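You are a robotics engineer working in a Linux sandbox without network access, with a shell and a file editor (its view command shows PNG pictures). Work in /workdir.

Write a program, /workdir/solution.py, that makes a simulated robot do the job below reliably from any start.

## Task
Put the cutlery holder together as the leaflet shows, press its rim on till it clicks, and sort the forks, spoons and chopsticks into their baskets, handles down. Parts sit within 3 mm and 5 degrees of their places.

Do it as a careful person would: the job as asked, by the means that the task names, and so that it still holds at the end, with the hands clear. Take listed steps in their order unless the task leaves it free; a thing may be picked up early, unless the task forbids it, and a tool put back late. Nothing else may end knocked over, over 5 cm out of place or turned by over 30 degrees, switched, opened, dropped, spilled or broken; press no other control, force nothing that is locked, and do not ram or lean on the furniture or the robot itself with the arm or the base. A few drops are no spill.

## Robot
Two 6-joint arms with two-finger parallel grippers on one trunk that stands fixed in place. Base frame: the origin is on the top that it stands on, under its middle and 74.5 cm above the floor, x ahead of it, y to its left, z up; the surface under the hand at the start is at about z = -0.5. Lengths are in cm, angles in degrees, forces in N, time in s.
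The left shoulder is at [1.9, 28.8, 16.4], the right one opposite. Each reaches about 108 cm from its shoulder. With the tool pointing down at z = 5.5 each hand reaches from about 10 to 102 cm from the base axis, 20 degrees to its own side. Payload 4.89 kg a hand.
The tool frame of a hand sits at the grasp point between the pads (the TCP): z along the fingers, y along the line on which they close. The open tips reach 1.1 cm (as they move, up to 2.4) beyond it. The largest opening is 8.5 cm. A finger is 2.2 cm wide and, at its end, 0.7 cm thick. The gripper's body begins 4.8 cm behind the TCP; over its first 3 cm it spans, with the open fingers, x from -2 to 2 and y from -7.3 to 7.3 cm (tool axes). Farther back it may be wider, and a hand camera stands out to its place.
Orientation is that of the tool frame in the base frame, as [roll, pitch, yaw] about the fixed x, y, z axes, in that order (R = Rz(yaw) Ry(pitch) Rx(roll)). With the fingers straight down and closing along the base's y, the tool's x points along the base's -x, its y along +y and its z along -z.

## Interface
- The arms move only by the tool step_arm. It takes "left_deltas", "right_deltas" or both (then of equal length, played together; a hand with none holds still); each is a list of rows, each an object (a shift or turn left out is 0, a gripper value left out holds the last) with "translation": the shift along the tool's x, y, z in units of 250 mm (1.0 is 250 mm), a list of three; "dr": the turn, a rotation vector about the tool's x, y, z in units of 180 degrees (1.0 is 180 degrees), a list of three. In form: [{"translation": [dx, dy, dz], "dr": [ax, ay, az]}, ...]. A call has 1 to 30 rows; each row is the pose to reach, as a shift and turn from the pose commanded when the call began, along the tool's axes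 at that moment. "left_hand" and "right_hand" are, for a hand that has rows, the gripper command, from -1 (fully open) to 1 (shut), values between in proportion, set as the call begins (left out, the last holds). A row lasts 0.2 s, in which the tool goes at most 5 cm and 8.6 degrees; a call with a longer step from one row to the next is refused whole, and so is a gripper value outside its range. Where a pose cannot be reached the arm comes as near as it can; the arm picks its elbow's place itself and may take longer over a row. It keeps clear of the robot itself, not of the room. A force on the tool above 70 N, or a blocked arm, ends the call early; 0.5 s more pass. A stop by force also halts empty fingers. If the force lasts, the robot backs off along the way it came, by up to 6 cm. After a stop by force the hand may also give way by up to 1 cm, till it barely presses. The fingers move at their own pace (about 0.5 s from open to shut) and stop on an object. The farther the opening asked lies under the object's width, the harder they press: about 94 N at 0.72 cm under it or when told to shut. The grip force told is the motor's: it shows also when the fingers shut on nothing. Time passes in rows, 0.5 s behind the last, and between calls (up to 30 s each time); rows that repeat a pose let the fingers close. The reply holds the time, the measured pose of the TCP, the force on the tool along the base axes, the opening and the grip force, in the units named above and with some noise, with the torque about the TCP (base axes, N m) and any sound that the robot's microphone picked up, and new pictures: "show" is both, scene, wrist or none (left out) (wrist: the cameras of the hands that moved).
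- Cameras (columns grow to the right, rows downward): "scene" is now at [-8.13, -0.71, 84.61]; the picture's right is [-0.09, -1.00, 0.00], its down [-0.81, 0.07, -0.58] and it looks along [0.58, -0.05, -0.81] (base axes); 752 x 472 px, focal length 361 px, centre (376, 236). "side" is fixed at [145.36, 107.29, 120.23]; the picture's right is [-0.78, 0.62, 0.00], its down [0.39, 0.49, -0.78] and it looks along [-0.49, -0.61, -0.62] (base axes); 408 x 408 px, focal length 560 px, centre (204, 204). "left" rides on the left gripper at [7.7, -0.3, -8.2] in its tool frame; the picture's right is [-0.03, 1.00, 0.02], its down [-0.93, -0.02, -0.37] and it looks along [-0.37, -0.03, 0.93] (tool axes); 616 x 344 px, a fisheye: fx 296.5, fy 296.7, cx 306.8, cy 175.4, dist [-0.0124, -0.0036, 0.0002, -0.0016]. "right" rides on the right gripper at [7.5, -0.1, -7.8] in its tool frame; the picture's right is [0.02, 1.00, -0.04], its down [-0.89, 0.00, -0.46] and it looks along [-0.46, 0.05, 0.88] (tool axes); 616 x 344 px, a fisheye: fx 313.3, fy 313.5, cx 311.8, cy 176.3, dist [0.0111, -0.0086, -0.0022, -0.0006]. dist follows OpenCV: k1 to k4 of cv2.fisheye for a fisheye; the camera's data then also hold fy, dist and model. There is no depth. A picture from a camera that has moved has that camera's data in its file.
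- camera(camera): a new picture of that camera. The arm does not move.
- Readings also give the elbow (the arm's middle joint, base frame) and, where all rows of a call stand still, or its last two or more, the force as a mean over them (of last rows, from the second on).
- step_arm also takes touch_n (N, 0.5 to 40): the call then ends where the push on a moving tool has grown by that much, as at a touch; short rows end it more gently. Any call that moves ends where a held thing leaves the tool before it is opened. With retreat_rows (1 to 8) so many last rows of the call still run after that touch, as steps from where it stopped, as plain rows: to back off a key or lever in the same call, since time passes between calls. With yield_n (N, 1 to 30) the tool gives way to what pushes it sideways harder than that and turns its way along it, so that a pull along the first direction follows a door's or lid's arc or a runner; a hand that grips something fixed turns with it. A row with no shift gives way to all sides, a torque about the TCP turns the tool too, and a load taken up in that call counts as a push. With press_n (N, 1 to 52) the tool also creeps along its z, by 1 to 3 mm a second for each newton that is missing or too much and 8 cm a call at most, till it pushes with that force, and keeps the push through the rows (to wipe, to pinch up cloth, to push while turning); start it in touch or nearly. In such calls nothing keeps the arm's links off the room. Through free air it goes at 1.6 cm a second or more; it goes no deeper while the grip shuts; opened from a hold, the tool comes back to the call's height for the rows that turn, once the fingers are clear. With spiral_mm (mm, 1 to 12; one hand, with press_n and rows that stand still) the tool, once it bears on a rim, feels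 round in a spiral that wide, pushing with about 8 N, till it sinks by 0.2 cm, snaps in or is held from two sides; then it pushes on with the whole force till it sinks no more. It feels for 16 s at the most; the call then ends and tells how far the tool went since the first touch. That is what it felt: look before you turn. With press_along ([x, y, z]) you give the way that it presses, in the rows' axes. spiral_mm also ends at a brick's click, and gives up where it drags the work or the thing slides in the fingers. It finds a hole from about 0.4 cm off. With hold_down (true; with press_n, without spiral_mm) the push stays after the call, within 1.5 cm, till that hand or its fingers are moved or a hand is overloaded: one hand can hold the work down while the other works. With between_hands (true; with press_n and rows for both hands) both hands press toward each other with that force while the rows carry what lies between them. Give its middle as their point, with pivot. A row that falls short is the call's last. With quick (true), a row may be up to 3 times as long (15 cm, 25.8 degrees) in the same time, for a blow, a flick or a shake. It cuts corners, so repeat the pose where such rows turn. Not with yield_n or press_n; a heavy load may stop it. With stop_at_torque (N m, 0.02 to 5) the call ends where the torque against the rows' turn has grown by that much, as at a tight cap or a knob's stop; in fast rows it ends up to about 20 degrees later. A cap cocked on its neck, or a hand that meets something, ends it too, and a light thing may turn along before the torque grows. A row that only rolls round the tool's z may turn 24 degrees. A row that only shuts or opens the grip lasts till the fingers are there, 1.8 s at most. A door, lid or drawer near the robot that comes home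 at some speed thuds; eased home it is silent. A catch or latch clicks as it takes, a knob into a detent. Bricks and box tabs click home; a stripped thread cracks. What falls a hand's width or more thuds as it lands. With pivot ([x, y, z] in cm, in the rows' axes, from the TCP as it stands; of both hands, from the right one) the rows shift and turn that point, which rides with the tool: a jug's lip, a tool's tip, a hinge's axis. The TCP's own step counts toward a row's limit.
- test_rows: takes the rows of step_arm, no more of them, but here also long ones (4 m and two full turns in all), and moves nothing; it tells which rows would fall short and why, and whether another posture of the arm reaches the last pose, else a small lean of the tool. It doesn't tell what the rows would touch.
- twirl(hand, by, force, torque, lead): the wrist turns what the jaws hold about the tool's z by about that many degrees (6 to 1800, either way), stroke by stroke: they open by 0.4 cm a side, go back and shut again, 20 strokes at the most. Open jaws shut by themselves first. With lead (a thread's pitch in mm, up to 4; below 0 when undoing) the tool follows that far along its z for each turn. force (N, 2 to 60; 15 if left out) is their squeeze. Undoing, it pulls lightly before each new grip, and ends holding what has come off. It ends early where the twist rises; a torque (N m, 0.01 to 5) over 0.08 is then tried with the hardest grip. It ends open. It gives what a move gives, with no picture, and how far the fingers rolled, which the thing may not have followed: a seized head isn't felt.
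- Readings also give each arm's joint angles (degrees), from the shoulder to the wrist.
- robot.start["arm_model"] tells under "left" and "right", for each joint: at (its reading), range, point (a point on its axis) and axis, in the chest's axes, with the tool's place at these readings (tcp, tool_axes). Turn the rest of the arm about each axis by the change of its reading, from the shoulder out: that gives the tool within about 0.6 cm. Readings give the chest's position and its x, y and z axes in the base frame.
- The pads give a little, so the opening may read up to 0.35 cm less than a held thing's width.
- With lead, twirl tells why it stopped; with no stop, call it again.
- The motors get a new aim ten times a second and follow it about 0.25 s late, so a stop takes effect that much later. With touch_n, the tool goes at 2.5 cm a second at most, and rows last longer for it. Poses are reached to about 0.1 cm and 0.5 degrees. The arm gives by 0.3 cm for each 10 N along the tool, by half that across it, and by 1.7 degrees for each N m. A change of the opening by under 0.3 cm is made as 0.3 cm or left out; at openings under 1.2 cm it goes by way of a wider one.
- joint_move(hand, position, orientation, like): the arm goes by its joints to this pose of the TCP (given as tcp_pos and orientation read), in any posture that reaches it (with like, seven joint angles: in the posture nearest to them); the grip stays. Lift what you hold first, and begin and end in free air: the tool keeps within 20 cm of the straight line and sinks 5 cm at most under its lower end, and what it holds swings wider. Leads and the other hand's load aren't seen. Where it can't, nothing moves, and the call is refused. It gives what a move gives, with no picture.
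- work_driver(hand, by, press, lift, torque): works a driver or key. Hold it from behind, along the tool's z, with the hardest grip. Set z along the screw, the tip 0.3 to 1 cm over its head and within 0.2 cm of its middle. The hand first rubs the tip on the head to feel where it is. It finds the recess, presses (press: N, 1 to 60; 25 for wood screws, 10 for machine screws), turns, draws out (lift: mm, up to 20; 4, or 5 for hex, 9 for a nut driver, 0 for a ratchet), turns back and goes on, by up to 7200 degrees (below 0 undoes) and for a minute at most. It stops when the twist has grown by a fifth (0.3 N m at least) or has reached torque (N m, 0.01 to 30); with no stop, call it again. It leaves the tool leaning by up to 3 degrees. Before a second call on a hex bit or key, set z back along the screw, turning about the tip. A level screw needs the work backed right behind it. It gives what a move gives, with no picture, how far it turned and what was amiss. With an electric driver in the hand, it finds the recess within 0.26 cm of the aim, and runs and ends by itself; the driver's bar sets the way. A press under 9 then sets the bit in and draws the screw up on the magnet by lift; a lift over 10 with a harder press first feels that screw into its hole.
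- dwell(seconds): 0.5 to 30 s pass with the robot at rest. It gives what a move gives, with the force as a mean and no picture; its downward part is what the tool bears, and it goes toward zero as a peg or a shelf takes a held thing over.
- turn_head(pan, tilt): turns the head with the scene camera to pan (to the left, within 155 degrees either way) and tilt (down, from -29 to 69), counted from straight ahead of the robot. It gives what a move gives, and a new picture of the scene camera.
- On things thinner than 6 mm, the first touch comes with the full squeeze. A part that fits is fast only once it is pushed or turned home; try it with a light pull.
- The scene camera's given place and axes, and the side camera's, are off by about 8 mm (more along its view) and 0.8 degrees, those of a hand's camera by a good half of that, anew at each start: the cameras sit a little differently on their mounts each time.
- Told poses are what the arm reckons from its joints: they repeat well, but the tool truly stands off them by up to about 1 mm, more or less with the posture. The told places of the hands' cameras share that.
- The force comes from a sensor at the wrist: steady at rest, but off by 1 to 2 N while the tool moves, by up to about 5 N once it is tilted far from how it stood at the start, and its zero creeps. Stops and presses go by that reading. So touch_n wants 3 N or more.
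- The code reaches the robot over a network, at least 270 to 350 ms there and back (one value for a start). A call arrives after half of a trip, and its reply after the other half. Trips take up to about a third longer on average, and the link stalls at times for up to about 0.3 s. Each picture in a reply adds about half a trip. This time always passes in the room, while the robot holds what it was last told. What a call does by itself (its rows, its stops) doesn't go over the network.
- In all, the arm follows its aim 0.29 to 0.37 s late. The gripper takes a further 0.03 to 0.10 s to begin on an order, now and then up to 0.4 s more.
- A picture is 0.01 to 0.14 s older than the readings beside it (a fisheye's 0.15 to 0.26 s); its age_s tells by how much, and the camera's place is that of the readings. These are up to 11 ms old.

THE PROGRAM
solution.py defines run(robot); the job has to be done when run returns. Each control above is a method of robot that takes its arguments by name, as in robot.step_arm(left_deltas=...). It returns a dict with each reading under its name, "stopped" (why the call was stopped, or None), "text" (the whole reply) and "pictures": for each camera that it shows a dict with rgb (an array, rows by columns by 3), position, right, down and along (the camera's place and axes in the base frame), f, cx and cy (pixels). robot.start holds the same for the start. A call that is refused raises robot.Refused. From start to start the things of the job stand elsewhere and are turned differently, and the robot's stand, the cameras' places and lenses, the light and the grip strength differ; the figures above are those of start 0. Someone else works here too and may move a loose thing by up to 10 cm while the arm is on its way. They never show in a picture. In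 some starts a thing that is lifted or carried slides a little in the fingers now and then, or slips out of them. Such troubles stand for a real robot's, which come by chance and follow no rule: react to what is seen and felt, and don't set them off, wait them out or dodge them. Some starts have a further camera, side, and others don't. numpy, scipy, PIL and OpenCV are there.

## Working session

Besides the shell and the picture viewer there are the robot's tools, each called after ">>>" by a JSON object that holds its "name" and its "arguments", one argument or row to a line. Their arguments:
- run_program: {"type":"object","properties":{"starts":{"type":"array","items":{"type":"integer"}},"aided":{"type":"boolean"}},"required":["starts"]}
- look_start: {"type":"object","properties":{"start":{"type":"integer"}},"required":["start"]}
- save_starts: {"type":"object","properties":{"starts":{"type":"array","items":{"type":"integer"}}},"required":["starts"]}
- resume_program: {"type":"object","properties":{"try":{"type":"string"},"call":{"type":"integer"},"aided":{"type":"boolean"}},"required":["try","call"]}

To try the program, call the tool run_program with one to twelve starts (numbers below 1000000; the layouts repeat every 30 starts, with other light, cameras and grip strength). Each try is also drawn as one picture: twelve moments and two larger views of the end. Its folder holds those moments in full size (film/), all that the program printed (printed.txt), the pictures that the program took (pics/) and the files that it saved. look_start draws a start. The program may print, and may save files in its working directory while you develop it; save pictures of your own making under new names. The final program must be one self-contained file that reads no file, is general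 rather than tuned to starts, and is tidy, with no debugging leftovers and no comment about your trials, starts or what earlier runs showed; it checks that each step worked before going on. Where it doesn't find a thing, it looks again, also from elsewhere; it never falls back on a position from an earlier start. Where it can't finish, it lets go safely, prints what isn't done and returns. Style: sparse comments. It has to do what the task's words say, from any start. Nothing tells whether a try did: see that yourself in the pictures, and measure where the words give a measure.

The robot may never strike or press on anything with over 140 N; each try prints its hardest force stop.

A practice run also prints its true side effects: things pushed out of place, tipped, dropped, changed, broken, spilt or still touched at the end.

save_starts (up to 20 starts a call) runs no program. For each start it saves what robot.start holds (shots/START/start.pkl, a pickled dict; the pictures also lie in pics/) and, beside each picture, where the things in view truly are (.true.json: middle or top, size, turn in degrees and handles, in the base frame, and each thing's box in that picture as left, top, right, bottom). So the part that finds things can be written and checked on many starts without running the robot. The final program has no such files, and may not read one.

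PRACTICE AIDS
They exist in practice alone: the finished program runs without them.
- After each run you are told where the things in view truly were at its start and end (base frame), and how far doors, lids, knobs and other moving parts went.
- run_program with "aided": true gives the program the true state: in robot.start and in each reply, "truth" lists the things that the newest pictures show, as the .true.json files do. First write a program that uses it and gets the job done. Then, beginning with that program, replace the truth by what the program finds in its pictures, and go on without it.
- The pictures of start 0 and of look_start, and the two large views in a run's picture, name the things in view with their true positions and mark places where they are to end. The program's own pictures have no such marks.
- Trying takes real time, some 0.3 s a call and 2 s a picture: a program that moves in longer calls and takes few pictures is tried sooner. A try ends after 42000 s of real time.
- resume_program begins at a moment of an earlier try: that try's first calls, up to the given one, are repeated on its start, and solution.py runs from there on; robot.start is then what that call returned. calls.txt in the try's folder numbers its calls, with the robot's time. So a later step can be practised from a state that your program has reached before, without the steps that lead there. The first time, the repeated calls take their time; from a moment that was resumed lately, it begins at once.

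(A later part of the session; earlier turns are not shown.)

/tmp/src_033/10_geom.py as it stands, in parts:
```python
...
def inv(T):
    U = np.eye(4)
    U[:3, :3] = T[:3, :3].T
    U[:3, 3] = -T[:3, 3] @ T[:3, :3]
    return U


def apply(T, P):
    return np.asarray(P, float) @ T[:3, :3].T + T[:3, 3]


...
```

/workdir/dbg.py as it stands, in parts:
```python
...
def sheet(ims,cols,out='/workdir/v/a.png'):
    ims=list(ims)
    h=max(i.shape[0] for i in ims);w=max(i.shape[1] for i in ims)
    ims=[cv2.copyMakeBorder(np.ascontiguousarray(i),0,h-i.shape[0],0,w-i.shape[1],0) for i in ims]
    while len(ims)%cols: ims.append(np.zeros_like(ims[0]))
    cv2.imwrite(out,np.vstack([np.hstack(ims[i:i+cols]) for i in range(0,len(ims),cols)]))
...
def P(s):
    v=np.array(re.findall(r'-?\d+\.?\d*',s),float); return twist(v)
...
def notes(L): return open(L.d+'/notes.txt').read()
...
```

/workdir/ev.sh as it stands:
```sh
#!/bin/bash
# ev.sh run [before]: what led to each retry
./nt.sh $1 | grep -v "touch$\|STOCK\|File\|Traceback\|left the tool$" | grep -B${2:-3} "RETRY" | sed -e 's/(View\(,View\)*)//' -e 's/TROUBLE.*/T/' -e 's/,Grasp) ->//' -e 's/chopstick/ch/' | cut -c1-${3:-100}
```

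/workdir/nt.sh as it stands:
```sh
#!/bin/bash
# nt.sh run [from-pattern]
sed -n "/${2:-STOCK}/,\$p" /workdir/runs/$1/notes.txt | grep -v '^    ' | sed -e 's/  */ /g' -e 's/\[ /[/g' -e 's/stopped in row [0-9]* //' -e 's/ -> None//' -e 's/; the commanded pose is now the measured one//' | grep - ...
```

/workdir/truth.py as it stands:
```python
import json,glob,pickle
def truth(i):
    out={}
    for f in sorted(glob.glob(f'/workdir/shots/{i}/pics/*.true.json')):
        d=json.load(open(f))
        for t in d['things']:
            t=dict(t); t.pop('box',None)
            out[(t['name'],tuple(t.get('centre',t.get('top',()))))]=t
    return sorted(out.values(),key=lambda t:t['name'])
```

```bash
cd /workdir && ls runs/033_start211/pics | head -40; ls runs/033_start211/pics | tail -5; sed -n 1,80p dbg.py
```

```text
000_left.json
000_left.png
000_right.json
000_right.png
000_scene.json
000_scene.png
000_side.json
000_side.png
001_scene.json
001_scene.png
005_left.json
005_left.png
007_left.json
007_left.png
010_left.json
010_left.png
012_left.json
012_left.png
015_left.json
015_left.png
017_left.json
017_left.png
020_left.json
020_left.png
022_left.json
022_left.png
037_left.json
037_left.png
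039_left.json
039_left.png
042_left.json
042_left.png
044_left.json
044_left.png
047_left.json
047_left.png
051_right.json
051_right.png
053_right.json
053_right.png
744_right.png
747_left.json
747_left.png
759_left.json
759_left.png
import glob,pickle,json,time,os,sys
for f in sorted(glob.glob('/workdir/src/*.py')): exec(compile(open(f).read(),f,'exec'))
np.set_printoptions(suppress=True,precision=2,linewidth=170)
def loadpic(f):
    d=json.load(open(f[:-4]+'.json')); d['rgb']=cv2.imread(f)[:,:,::-1].copy(); return d
def draw(view,items,sc=2,reach=3,gamma=0.7,crop=None):
    im=cv2.resize((255*(view.rgb.clip(0,255)/255)**gamma).astype(np.uint8)[:,:,::-1],None,fx=sc,fy=sc,interpolation=cv2.INTER_CUBIC)
    P=lambda uv:tuple(np.round(((uv+.5)*sc-.5)*16).astype(int)); al=[]
    for shape,T in items:
        f=shape.match(view,T,reach)
        for p,uv,s in zip(view.project(apply(T,f[0])),f[2],f[3]):
            cv2.circle(im,P(p),20,(0,255,255),-1,cv2.LINE_AA,4); al.append(p)
            if s>0: cv2.line(im,P(p),P(uv),(255,0,255),1,cv2.LINE_AA,4)
    if crop:
        c=(np.min(al,0)+np.max(al,0))/2*sc if al else np.array(im.shape[1::-1])/2
        im=cv2.getRectSubPix(im,crop,tuple(map(float,np.round(c)-.5)))
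    return im
def sheet(ims,cols,out='/workdir/v/a.png'):
    ims=list(ims)
    h=max(i.shape[0] for i in ims);w=max(i.shape[1] for i in ims)
    ims=[cv2.copyMakeBorder(np.ascontiguousarray(i),0,h-i.shape[0],0,w-i.shape[1],0) for i in ims]
    while len(ims)%cols: ims.append(np.zeros_like(ims[0]))
    cv2.imwrite(out,np.vstack([np.hstack(ims[i:i+cols]) for i in range(0,len(ims),cols)]))
def ps(T): return '%s %s'%(T[:3,3].round(2),rotvec(T).round(1))
def label(im,t): im=np.ascontiguousarray(im); cv2.putText(im,str(t),(3,13),0,0.45,(0,255,255),1); return im
def loadsurvey(d):
    tray,leaf,out=pickle.load(open(d+'/survey.pkl','rb')); V=[]
    for o in out:
        v=View.__new__(View); v.__dict__=o; v.rgb=v.rgb.astype(np.float32); v.blinds=Boxes([Box(*b) for b in o['blinds']]+[b.at(leaf) for b in LEAFLET.boxes]); V.append(v)
    return tray,leaf,V
SURV=sorted(os.path.dirname(f) for f in glob.glob('/workdir/runs/*/survey.pkl'))
def startof(d): return int(d.rstrip('/').split('start')[-1])
from truth import truth
class Log:
    def __init__(s,d):
        s.d=d=glob.glob('/workdir/runs/'+d)[-1] if not os.path.isdir(d) else d; s.start,s.calls=pickle.load(open(d+'/log.pkl','rb'))
    def readings(s,n):
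        r=dict(s.start)
        for c in s.calls[:n]:
            if isinstance(c[2],dict): r.update(c[2])
        return r
    def tool(s,n,h):
        r=s.readings(n); T=shift(*r[h+'_tcp_pos']); T[:3,:3]=Rotation.from_euler('xyz',r[h+'_orientation'],degrees=True).as_matrix(); return T
    def pic(s,n):
        h,p=next(iter(s.calls[n-1][2]['pictures'].items())); f=sorted(glob.glob('%s/pics/*_%s.png'%(s.d,h)),key=lambda f:int(os.path.basename(f).split('_')[0]))[sum(1 for c in s.calls[:n] if isinstance(c[2],dict) and h in c[2]['pictures'])]; return h,dict(p,rgb=cv2.imread(f)[:,:,::-1].copy())
    def shots(s): return [(n+1,c[1]['camera']) for n,c in enumerate(s.calls) if c[0]=='camera']
    def view(s,n,mount=np.eye(4)):
        r=s.readings(n); return View(s.pic(n)[1],mount,[b.at(s.tool(n,h)) for h in ('left','right') for b in finger_boxes(r[h+'_width'])])
import re
def mounts(L):
    txt=open(L.d+'/notes.txt').read(); return {m[0]:twist(np.array(eval(m[1]))) for m in re.findall(r'MOUNT (\w+) (\[.*?\])',txt)}
def P(s):
    v=np.array(re.findall(r'-?\d+\.?\d*',s),float); return twist(v)
def lview(L,n): return L.view(n,mounts(L)[L.calls[n-1][1]['camera']])
def takes(L):
    txt=open(L.d+'/notes.txt').read(); out=[]
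    for n,h,name,p in re.findall(r'#(\d+) +take \((\w+),([a-z ]+)(\[.*?\]\[.*?\]),Grasp\) ->',txt):
        n=int(n); k=max(j for j in range(n) if L.calls[j][1].get(h+'_hand')==1.0); out.append((n,h,name,P(p),inv(L.tool(k,h))@P(p)))
    return out
def calls(L,a,b):
    for n in range(a,b+1):
        c=L.calls[n-1]; r=c[2]; h='left' if 'left_deltas' in c[1] else 'right'
        if c[0]=='camera': print(n,'cam',c[1]['camera']); continue
        print(n,h[0],len(c[1].get(h+'_deltas',[])),{k[-6:]:np.round(v,2) for k,v in c[1].items() if 'deltas' not in k and k!='press_along'} or '',r.get(h+'_tcp_pos'),r.get(h+'_contact_force'),r.get(h+'_width'),(r.get('stopped') or '')[11:17],r.get('heard',''))
def piece_blinds(L,n,H):
    txt=open(L.d+'/notes.txt').read(); out=[]; K={k.name:k for k in KINDS}
    for m,name,sl in re.findall(r'#(\d+) stands (\w+) \[.*?\]\[.*?\] \[(.*?)\]',txt):
        if int(m)<n:
            k=K[name]; half=(0.3,0.3) if k is CHOPSTICK else (0.5,1.2)
            out.append(Box((-half[0],-half[1],0),(*half,np.ptp(k.shape.spine[:,0])+.4),H@shift(*map(float,sl.split()[:2]),.6)))
    for m,h,name,p,hold in takes(L):
        if m<n and not any(c[1].get(h+'_hand',1)<1 for c in L.calls[m:n]) and L.readings(n)[h+'_width']>.2:
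            out+=[b.at(L.tool(n,h)@hold) for b in K[name].shape.boxes]
    return out
HOLDERS=(('019_start36',flat(43.2,1.6,.17,-5.5)),('019_start31',flat(44.9,-3.2,.37,2.7)),('019_start35',flat(47.55,3.6,.02,3.2)))
def notes(L): return open(L.d+'/notes.txt').read()
def tray0(L): return P(re.findall(r'MOUNT \w+ \[.*?\] \S+ (.*)',notes(L))[-1])
def holder(L): return P(re.findall(r'stands \w+ (\[.*?\]\[.*?\])',notes(L))[-1])
def moves(L):
    lk={h:Linkage(np.add(L.start["chest position"], L.start["arm_model"][h]["point"][0])) for h in ('left','right')}
```

```bash
cd /workdir && cat > /tmp/a.py <<'E'
from dbg import *
d='runs/033_start211/pics/'
def g(f,sc=1.0,rot=None):
    im=cv2.imread(d+f); im=(255*(im/255.)**0.75).astype(np.uint8)
    return cv2.resize(im,None,fx=sc,fy=sc,interpolation=cv2.INTER_CUBIC)
sheet([g('037_left.png',1.3),g('039_left.png',1.3),g('744_right.png',1.3),g('759_left.png',1.3)],2)
E
./py /tmp/a.py
```

```text
(no output)
```

View /workdir/v/a.png

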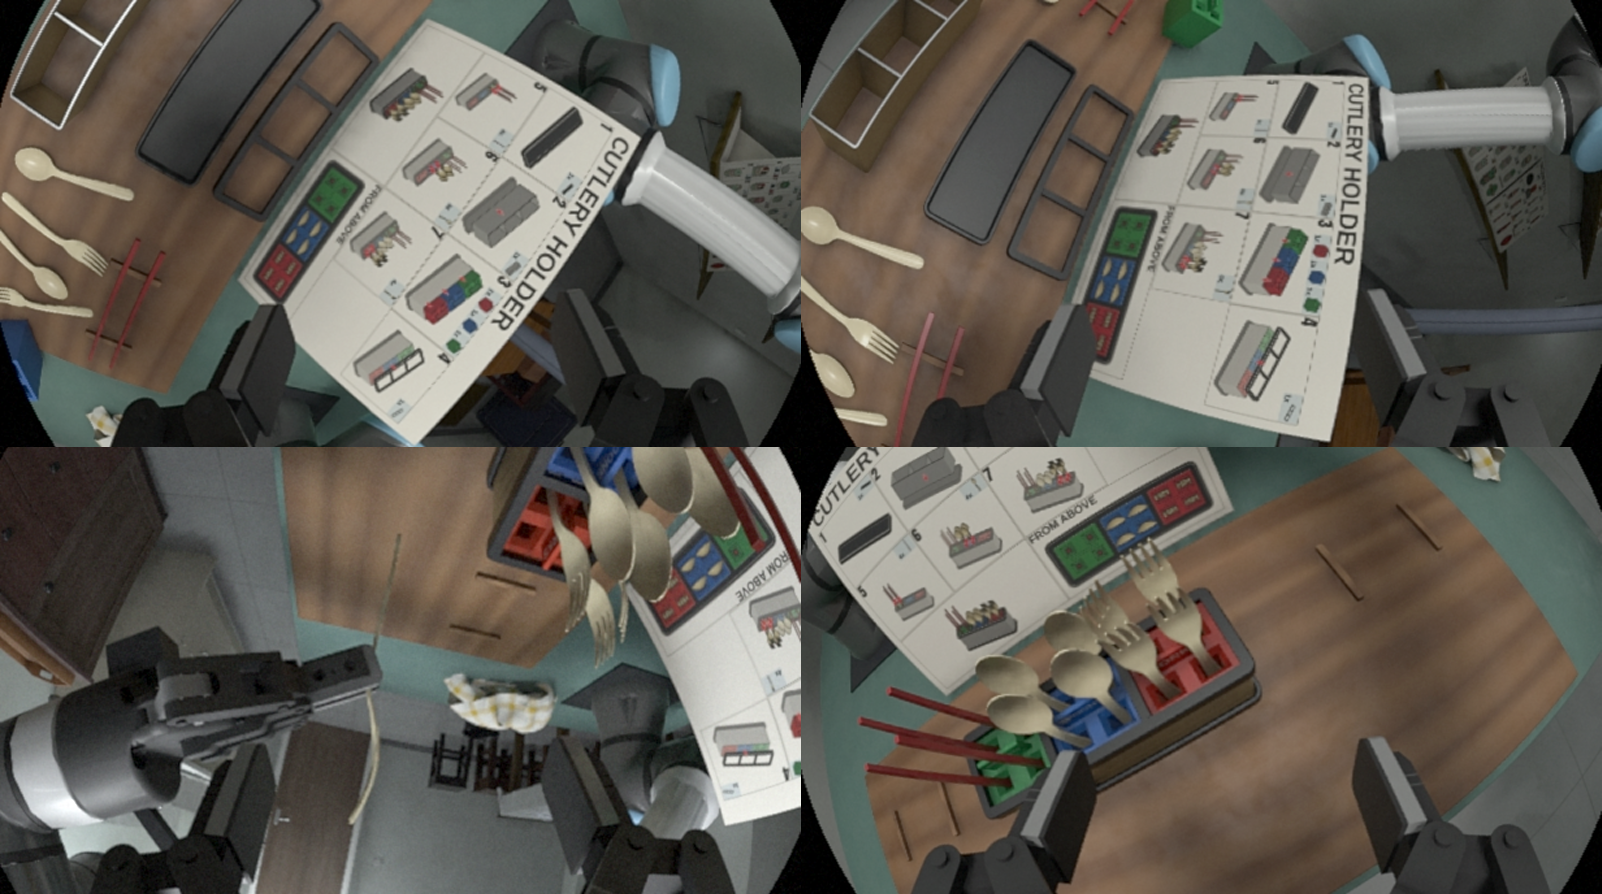

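```bash
cd /workdir && cat > /tmp/a.py <<'E'
from dbg import *
for d in sorted(glob.glob('runs/02[01389]_*')+glob.glob('runs/024_*')+glob.glob('runs/033_*')):
    if not os.path.exists(d+'/notes.txt'): continue
    txt=open(d+'/notes.txt').read()
    try: T=P(re.findall(r'MOUNT \w+ \[.*?\] \S+ (.*)',txt)[-1])
    except Exception: continue
    for n,name,w,p in re.findall(r'#(\d+) +LOST ([a-z ]+) (\S+) (\[.*?\]\[.*?\])',txt):
        prev=[m for m in re.findall(r'#(\d+) +take \(',txt) if int(m)<=int(n)]
        plan=[m for m in re.findall(r'#(\d+) +PLAN',txt) if int(m)<int(n)]
        print(d[5:],n,name,w,apply(inv(T),P(p)[:3,3]).round(1),'after take' if prev and int(prev[-1])>int(plan[-1]) else 'in lift', int(n)-int(prev[-1]) if prev else '')
E
./py /tmp/a.py; ./ev.sh 028_start206 30 200 | tail -20
```

```text
020_start121 237 chopstick 0.0 [ 8.3 -5.8 24.5] after take 2
020_start121 454 spoon 0.0 [14.9  1.3  6.6] after take 1
020_start121 638 fork 0.0 [11.9  8.6  6.2] after take 1
020_start121 681 fork 0.0 [15.3  9.4 10.4] after take 1
020_start124 113 blue basket 0.0 [-14.  -41.   15.3] in lift 24
020_start124 256 chopstick 0.0 [ 8.7 -5.2 24.5] after take 2
021_start133 226 chopstick 0.0 [ -0.4 -29.2   7.5] after take 1
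021_start136 307 chopstick 0.0 [12.1 -1.7  6.6] in lift 15
021_start137 493 spoon 0.0 [17.4  4.   5.5] in lift 28
021_start138 495 fork 0.0 [13.2  8.5  9.6] after take 1
021_start141 114 blue basket 0.0 [-10.5  26.8  15. ] in lift 24
021_start141 329 chopstick 0.0 [ 0.1 30.9 15. ] after take 1
021_start142 137 red basket 0.0 [ -9.2 -45.9  20.2] after take 1
021_start143 111 blue basket 0.0 [-12.1 -23.1  26.9] after take 1
021_start143 165 red basket 0.0 [-9.7 26.6 26.1] after take 1
023_start161 70 sleeve 0.0 [15.4  1.5 11.6] after take 1
023_start161 100 sleeve 1.39 [ 8.4  0.2 12.3] after take 1
023_start165 481 spoon 0.0 [11.1  3.2 22.1] after take 2
023_start165 583 fork 0.0 [ 9.2 10.3 19. ] after take 2
023_start165 643 fork 0.0 [ 12.2 -17.1   6.7] after take 1
023_start168 411 spoon 0.0 [11.2  6.3 23.6] after take 2
023_start168 443 spoon 0.0 [13.4 10.4 23.9] after take 1
023_start168 486 spoon 0.0 [-4.5  9.7 12.2] after take 14
024_start169 92 green basket 0.0 [-12.5 -27.6  15. ] in lift 24
024_start169 326 chopstick 0.0 [  9.5 -15.1   9.8] after take 1
024_start176 116 blue basket 0.0 [ -9.6 -41.   15. ] in lift 25
024_start176 374 chopstick 0.0 [ -9.3 -10.    9.8] after take 7
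024_start189 119 blue basket 0.0 [-10.8  34.   15. ] in lift 24
024_start189 489 spoon 0.0 [12.5  7.5  5.8] after take 3
028_start182 582 fork 0.0 [10.4 45.  17.5] after take 1
028_start182 641 fork 0.0 [-14.6 -25.2  38. ] after take 1
028_start182 718 fork 0.0 [15.4  9.   7.7] after take 1
028_start183 135 blue basket 0.0 [ -9.  -25.8  26.4] after take 1
028_start183 522 spoon 0.0 [12.9 -6.6  6.7] in lift 17
028_start183 583 fork 0.0 [15.7 34.4  9.3] after take 1
028_start188 117 blue basket 6.24 [-10.9  36.5  11.6] in lift 25
028_start188 329 chopstick 0.0 [  1.3 -25.4  27. ] after take 1
028_start188 438 chopstick 0.0 [13.  -9.9  6.3] in lift 19
028_start190 273 chopstick 0.0 [  1.5 -22.9  27.2] after take 1
028_start206 521 spoon 0.0 [14.   7.1 23. ] after take 1
029_start191 69 sleeve 3.56 [15.8  1.6 11.6] in lift 
029_start192 167 red basket 0.0 [-10.3 -49.2  14.2] in lift 24
029_start193 294 chopstick 0.0 [15.9 -6.2 22.4] after take 1
029_start194 69 sleeve 3.57 [15.3 -2.5 11.6] in lift 
029_start194 199 rim 0.0 [-8.5  3.9  7.1] in lift 24
029_start194 348 chopstick 0.0 [12.9 -1.6 18.6] after take 1
029_start194 635 spoon 0.0 [12.6  5.  20.1] after take 2
029_start196 285 chopstick 0.0 [12.1 -0.2  6.1] after take 1
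029_start197 118 green basket 0.0 [-12.2 -26.6  14.9] in lift 26
029_start197 223 rim 0.0 [-5.9 -6.5 23.2] after take 1
029_start198 214 chopstick 0.0 [  6.5 -27.1  13. ] after take 1
029_start198 400 spoon 0.0 [10.3 11.3 23.2] after take 3
033_start204 143 red basket 0.0 [ 10.3 -40.8  16.4] after take 1
033_start204 198 rim 0.0 [-8.2 -3.6 16.7] after take 1
033_start204 637 fork 0.0 [ 12.4 -30.7   6.6] in lift 33
033_start208 263 chopstick 0.0 [-4.4 29.6  6.4] in lift 32
033_start208 523 spoon 0.0 [12.4 -1.2 21.5] after take 2
#571 holder [0. -0.06 0. ][0. 0. -0.4] 0.74
#571 PLAN spoon left tilt -45 open 2.5 cost 71.4
#574 confirm (spoon[35.48 7.96 2.35][-1.3 1.2 90.9],) T
#574 RETRY the spoon is not where it was
#576 holder [-0.02 0.08 0. ][0. 0. -0.4] 0.81
#576 filled -0.16
#589 holder [-0.02 -0.09 0. ][0. 0. 0.1] 0.52
#589 RETRY the spoon is out of reach
#591 holder [0.03 -0.04 0. ][0. 0. -0.4] 0.77
#591 filled -0.13
#606 holder [-0. -0. 0.][0. 0. -0.3] 0.76
#606 RETRY the spoon is out of reach
#608 holder [0.04 -0.01 0. ][0. 0. -0.3] 0.76
#608 filled -0.16
#622 holder [-0.05 -0.09 0. ][0. 0. -0.5] 0.69
#622 RETRY the spoon is out of reach
#624 holder [0.12 -0.01 0. ][0. 0. -0.3] 0.75
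#624 filled -0.07
#638 holder [-0.02 -0.02 0. ][0. 0. -0.1] 0.57
#638 RETRY the spoon is out of reach
```

```bash
cd /workdir && python -m black --version; python -m pyflakes --version; python -m pycodestyle --version; for f in src/*.py; do awk -v f=$(basename $f) 'length>120 && $0 !~ /^ *note\(/ {print f":"NR":"length": "$0}' $f; done
```

```text
20_vision.py:67:121:         pieces += edge((x + s * hx, y - hy + trim, z), (x + s * hx, y + hy - trim, z), (0, 0, up), (s * out, 0, 0), step)
20_vision.py:68:121:         pieces += edge((x - hx + trim, y + s * hy, z), (x + hx - trim, y + s * hy, z), (0, 0, up), (0, s * out, 0), step)
20_vision.py:237:123:         return [np.concatenate(column) for column in zip(*[(apply(pose, points), *rest) for pose, points, *rest in found])]
25_search.py:19:127:         self.whole, *self.parts = [cv2.GaussianBlur(np.float32(a / a.sum() - b / b.sum()), (0, 0), 4 * cell) * (10 * cell) ** 2
25_search.py:24:122:         points = level_grid(half[0] + self.radius + 1, half[1] + self.radius + 1, self.cell) + centre + [0, 0, self.level]
25_search.py:36:122:             return cv2.remap(kernel, np.float32(apply(turn(z=-yaw), grid)[..., 1::-1] * 10 + 160), None, cv2.INTER_LINEAR)
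25_search.py:46:123:             scores = [(plan[i - r:i + r + 1, j - r:j + r + 1] * turned(part, best_yaw[i, j])).sum() for part in self.parts]
30_things.py:43:124:                            hiding=[Box((-0.4, 0.5 - SHEET_HALF, 0.5), (-0.2, SHEET_HALF - 0.5, SHEET_HEIGHT - 0.5), SHEET)])
30_things.py:61:132:     pieces = frame_edges(3, 3.6, BASKET_HEIGHT) + post_edges(3, 3.6, 0.5, BASKET_HEIGHT) + frame_edges(2.9, 3.5, 0.15, -1, trim=0.4)
30_things.py:162:124:             return (abs(x) < 3) & (abs(y) < 3.6) & ((abs(abs(x) - SLOT_X) > funnel[0]) | (abs(abs(y) - SLOT_Y) > funnel[1]))
30_things.py:174:133:         return [guess @ twist([0, 0, BASKET_HEIGHT, x, y, 0]) @ flat(0, 0, -BASKET_HEIGHT, yaw) for yaw in (0, 90) for x, y in leans]
30_things.py:177:121:         pose, score = refine(shape, views, pose, self.slack if tilt_of(pose) < 45 else (1.5, 1.5, 3, 12, 12, 3), reaches)
30_things.py:193:131:             pose, score = self.refit(self.shape, near, best_fit(self.fit(self.shape, near, T, (14, 9, 5, 3, 2)) for T in lying)[0])
30_things.py:204:121:         rgb = np.concatenate([np.zeros((1, 3))] + [view.sample(view.project(spots))[view.sees(spots)] for view in views])
30_things.py:216:125:         foreign = (mouth[1] - mouth[0] * np.median(top[1] / (top[0] + 1))) / (mouth[0] + 0.1 * np.percentile(top[0], 75) + 3)
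30_things.py:239:132:         super().__init__(baskets, [(rim.seated_shape, RIM_SEAT)], Stencil(windows, HOLDER_HEIGHT - 0.3, saturation, range(-24, 25)))
30_things.py:254:125:         framing = min((hits[self.sides == k].sum() + 2.4) / (seen[self.sides == k].sum() + 3) for k in np.unique(self.sides))
30_things.py:276:124: TRAY = Kind("tray", Shape(frame_edges(4.1, 12.4, TRAY_WALL, trim=1) + frame_edges(4.06, 12.4, 0, -1, trim=1), black_on_wood,
40_arm.py:38:126:     finger += [(0, y + 2.2, tip - 4.6, 1.3), (0, 0.65 * y + 4.0, tip / 2 - 5.7, 1.5), (0, 0.3 * y + 5.4, -7.3 - 0.3 * y, 1.7),
40_arm.py:40:128:     body = [(0, 0, z, 4.6) for z in (-12.5, -16, -20, -24, -27)] + [(8.1, 0, -10.1, 2.7), (5.2, 0, -11.6, 1.5), (-4, 0, -10, 3)]
40_arm.py:103:128:                  (self.base + 13.8 * inward, elbow + 13.8 * inward, 13, 6.4), (elbow + 2 * inward, elbow + 15 * inward, 3, 7.0),
40_arm.py:170:136:             each = self.clearance(ways[ok].reshape(-1, 4, 4), hand_spheres(width), ignore, None if self.other.load else self.other.rest)
40_arm.py:182:122:         angles = np.array([(-self.linkage.inward * heading, lean, 45, 0, 0, 0) for lean in TUCKS for heading in headings])
40_arm.py:350:126:         return View(self.cell.call("camera", camera=self.name)["pictures"][self.name], self.mount, blinds + self.cell.screens)
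50_cell.py:111:134:             offsets += cone(height, 10, [180]) + cone(height, 25, [-90 * side, 180]) + cone(height + 5, 40, [-90 * side, -135 * side])
50_cell.py:131:133:         """Lists the loose things anew. Where a kind is lacking, known things stay on the list, and then doubtful finds count too."""
50_cell.py:135:136:         found = sorted((find for find in found if (Boxes(self.screens).distances(find[0].middle) > 0).all()), key=lambda find: -find[1])
50_cell.py:151:142:                 leaflet, score = best_fit(refine(LEAFLET_FROM_ABOVE, [view], tray @ shift(-16.5, y, -MAT), (5, 5, 1, 0, 0, 10), (10, 6, 4, 3))
50_cell.py:155:132:                     self.tray, self.leaflet = Thing("tray", TRAY.shape, tray, TRAY, placed=True), Thing("leaflet", LEAFLET, leaflet)
50_cell.py:174:133:             self.tray.pose = best_fit(TRAY.stencil.guesses(views[:1], self.tray.pose[:3, 3], (6, 6), 1) + [(self.tray.pose, 0.1)])[0]
50_cell.py:191:126:             return np.concatenate([misses(view, self.tray.pose, f) * weights(f) for view, f in zip(views, found)] + [0.3 * x])
55_grasps.py:16:124:         leaning = shift(corner * (abs(tilt) / 45 - 1)) @ pointing((0, 0, 0), 0, tilt) @ shift(-corner, 0, -tip_reach(width))
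55_grasps.py:38:131:             grasps += [Grasp((0, 0, BASKET_HEIGHT - (2.6 if abs(tilt) <= 90 else 4.5)), yaw, tilt, width, min(width + 1.8, WIDEST),
55_grasps.py:44:124:     return [Grasp((x, y, 0.72), yaw, 0, 0.8, 3.0) for x in (-1.5, 1.5) for y in (-PITCH / 2, PITCH / 2) for yaw in (0, 180)]
55_grasps.py:61:126:             grasps += [Grasp(point, away + yaw, tilt, width, round(width + 0.5 + abs(skew) / 40, 1), LAST_RESORT, False, skew)
60_job.py:38:122:                 costs[i, chosen] += np.where(room > 0, strain + 3 * (0.8 - room).clip(0), np.inf).reshape(len(chosen), -1)
60_job.py:52:123:             room = arm.elbow_room([box.at(lifted) for box in thing.shape.boxes], lifted @ [grasp.pose for grasp in grasps])
60_job.py:64:121:             placing[shape] = self.costs(thing, ways @ shape.upright(), [grasp.holding(0.8) for grasp in final]) + dislike
60_job.py:66:124:         direct = min(self.choose(thing, final, ways, placing[thing.shape] + turns) for thing, turns in zip(things, turning))
60_job.py:84:131:         return self.choose(thing, grasps, spots, self.costs(thing, spots, [grasp.holding(1.5) for grasp in grasps]) + onward[best])
60_job.py:88:127:         spots = [flat(x, y, -points[:, 2].min(), yaw) for x in (12, 15, -9.5) for y in (0, -8, 8) for yaw in range(0, 360, 30)]
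60_job.py:90:124:                 if others.distances(apply(tray @ spot, points)).min() > 2 and abs(apply(spot, points)[:, 0] - 3).max() < 16]
60_job.py:110:121:         target, points = apply(thing.pose, (0, 0, thing.shape.boxes[0].high[2])), apply(thing.pose, thing.shape.points())
60_job.py:112:133:         offsets = sorted(cone(25, 22, (across, across + 180)), key=lambda offset: np.linalg.norm(target + offset - arm.linkage.base))
60_job.py:113:131:         offsets += [offset for slant in (10, 30, 45, 60) for far in (30, 22) for offset in cone(far, slant, range(180, -180, -45))]
60_job.py:121:131:         """Fits the thing to close views. False if it lies well off where it was seen, on its other face, or is of another kind."""
60_job.py:150:128:             arm.hold, arm.source = twist([error[0, 3], 0, error[2, 3], 0, rotvec(error)[1], 0]) @ inv(grasp.shut_pose), arm.pose
60_job.py:192:138:             fits = [refine(face.on_any_ground(), views, pose, slack, reaches) for reaches in ((4, 3, 2), (9, 6, 3, 2), (16, 10, 6, 3, 2))]
60_job.py:194:153:                 slides = [twist([x, 0, z + 1, 0, pitch, 0]) @ shift(z=-1) for x in (-0.7, 0, 0.7) for z in (-0.7, 0, 0.7) for pitch in range(-24, 25, 8)]
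60_job.py:215:131:                 options.append(Plan(replan().cost + np.minimum(rest, 10).sum() + 2 * bool(distance) + abs(distance) / 8, way=goal))
60_job.py:315:133:                 self.set_down(arm, [arm.source] + [way[-1] @ inv(arm.hold) for way in self.free_spots(arm.load)], 4 + 1.7 * overhang)
60_job.py:378:124:             tools = [self.cell.tray.pose @ pointing((0, y, HOLDER_HEIGHT + tip_reach(0)), yaw) for yaw in (0, 90, 180, 270)]
60_job.py:379:121:             tool = tools[(arm.effort(tools) + 999 * (arm.room([[shift(z=3) @ tool] for tool in tools], 0) < 0)).argmin()]
60_job.py:403:121:         arm, way = self.fetch(kind, [self.way_in(seat @ shift(*slot), swing, lean) for swing in swings], abs(swings) / 4)
60_job.py:426:121:         """Lets go and draws back level, just over the basket's tab, so that a head resting on the fingers slides off."""
60_job.py:431:126:         over_tab = (apply(arm.pose, fingers[:, :3])[:, 2] - fingers[:, 3]).min() - (self.cell.level + TRAY_FLOOR + TAB_HEIGHT)
60_job.py:456:135:         steps = [Step(f"fitting the {kind.name}", partial(self.place_part, kind, seat, height), partial(self.part_is_home, kind, seat))
python3.13: No module named black
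python3.13: No module named pyflakes
python3.13: No module named pycodestyle
```

```bash
cd /workdir && cat replay.py ed.py py; cat dev/rec.py
```

```text
# replay(L,n): runs src against the logged replies up to call n, returns the Job (cached); src must be as at run time
from feas import *
import builtins; builtins.note=lambda *a:None
class End(BaseException): pass
class Rep:
    class Refused(Exception): pass
    def __init__(s,L,n): s.L,s.n,s.k,s.start=L,n,0,L.start; s.skip={int(x) for x in re.findall(r'#(\d+) INJECT',notes(L))}
    def __getattr__(s,name):
        if name.startswith('__'): raise AttributeError(name)
        def f(**k):
            if s.k>=s.n: raise End
            s.k+=1
            if s.k in s.skip: s.k+=2
            c=s.L.calls[s.k-1]; assert c[0]==name,(s.k,name,c[0]); r=dict(c[2])
            if r['pictures']: r['pictures']=dict([s.L.pic(s.k)])
            return r
        return f
def replay(L,n):
    J=Job(Cell(Rep(L,n)))
    try: J.do()
    except End: pass
    return J
def snapshot(J,name,**extra):
    c=J.cell; K=lambda t:(t.name,t.pose,t.placed,t.kind.faces.index(t.shape) if t.kind and t.shape in t.kind.faces else 0)
    r={k:v for k,v in c.readings.items() if k!='pictures'}
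    arms=[(a.load and c.things.index(a.load),a.hold,a.held_width,a.source,a.mount) for a in c.arms]
    pickle.dump((c.robot.L.d,[K(t) for t in c.things],r,arms,extra),open('/workdir/v/snap_%s.pkl'%name,'wb'))
def unsnap(name):
    d,things,r,arms,extra=pickle.load(open('/workdir/v/snap_%s.pkl'%name,'rb')); f=FR(0); f.start=Log(d).start; c=Cell(f); K={k.name:k for k in KINDS}
    c.tray,c.leaflet=Thing('tray',TRAY.shape,things[0][1],TRAY,True),Thing('leaflet',LEAFLET,things[1][1])
    c.things=[c.tray,c.leaflet]+[Thing(n,K[n].seated_shape if p else K[n].faces[i],T,K[n],p) for n,T,p,i in things[2:]]
    for t in c.things: c.stage=STAGES.get(t.kind,c.stage) if t.placed else c.stage
    c.set_leaflet(c.leaflet.pose); c.readings=r
    for a,(l,a.hold,a.held_width,a.source,a.mount) in zip(c.arms,arms): a.load=l and c.things[l]
    return Job(c),extra
def sub(f,a,b,n=1):
    f=_f(f); s=open(f).read(); assert a in s,(f,a); open(f,'w').write(s.replace(a,b,n))
def between(f,a,b,new):
    f=_f(f); s=open(f).read(); i=s.index(a); j=s.index(b,i) if b else len(s); open(f,'w').write(s[:i]+new+s[j:])
def _f(f):
    import glob
    return glob.glob('/workdir/src/%d_*.py'%f)[0] if isinstance(f,int) else f
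#!/bin/bash
cd /workdir; PYTHONPATH=/workdir:$PYTHONPATH OMP_NUM_THREADS=1 timeout 560 python "$@"


# ---- development only
import pickle as _pk, traceback as _tb, time as _tm
np.set_printoptions(suppress=True, precision=2, linewidth=170)
_LOG = []
def ps(T): return 'None' if T is None else '%s%s' % (T[:3, 3].round(2), rotvec(T).round(1))
_NOTES = []
def note(*a):
    _NOTES.append('#%d ' % len(_LOG) + ' '.join(map(str, a)))
    if a[0] == 'RETRY': print('retry:', *a[1:])
class _Rec:
    def __init__(s, robot): s._r = robot; s.start = robot.start; s.Refused = robot.Refused
    def __getattr__(s, n):
        def f(**k):
            try: r = getattr(s._r, n)(**k)
            except s.Refused as e:
                _LOG.append((n, k, str(e))); note('REFUSED', e); raise
            c = dict(r); c['pictures'] = {a: {x: y for x, y in p.items() if x != 'rgb'} for a, p in (r.get('pictures') or {}).items()}
            _LOG.append((n, k, c))
            extra = [l for l in r['text'].split('\n') if l and not l.startswith(('left', 'right', 'clock', 'chest', 'head', 'taken', 'truth', 'stops so far', 'hardest press'))]
            if extra: note('TEXT', ' / '.join(extra).replace("the force on the tool changed by as much as was asked; the commanded pose now lies on the row's line, as far along as the tool got", 'touch')[:300])
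            return r
        return f
def _fmt(x):
    if isinstance(x, np.ndarray) and x.shape == (4, 4): return ps(x)
    if isinstance(x, (list, tuple)): return '(' + ','.join(map(_fmt, x[:6])) + ')'
    if isinstance(x, (float, np.floating)): return '%.2f' % x
    if hasattr(x, 'name'): return x.name + (ps(x.pose) if isinstance(x, Thing) else '')
    return str(x)[:80] if isinstance(x, (str, int, np.ndarray, np.bool_, type(None))) else type(x).__name__
def _trace(cls, names):
    for n in names.split():
        if not hasattr(cls, n): continue
        def mk(n, f):
            def g(s, *a, **k):
                try: r = f(s, *a, **k)
                except Trouble as e: note(n, _fmt(a), 'TROUBLE', e); raise
                note(getattr(s, 'name', ''), n, _fmt(a), '->', _fmt(r)); return r
            return g
        setattr(cls, n, mk(n, getattr(cls, n)))
TRACE
_run = run
def run(robot):
    t = _tm.time(); c = _tm.process_time()
    try: _run(_Rec(robot))
    except Exception: print(_tb.format_exc().splitlines()[-1]); note(_tb.format_exc())
    finally:
        _pk.dump((robot.start, _LOG), open('log.pkl', 'wb')); open('notes.txt', 'w').write('\n'.join(_NOTES) + '\n')
        print('real %.0f s, cpu %.0f s' % (_tm.time() - t, _tm.process_time() - c))
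```

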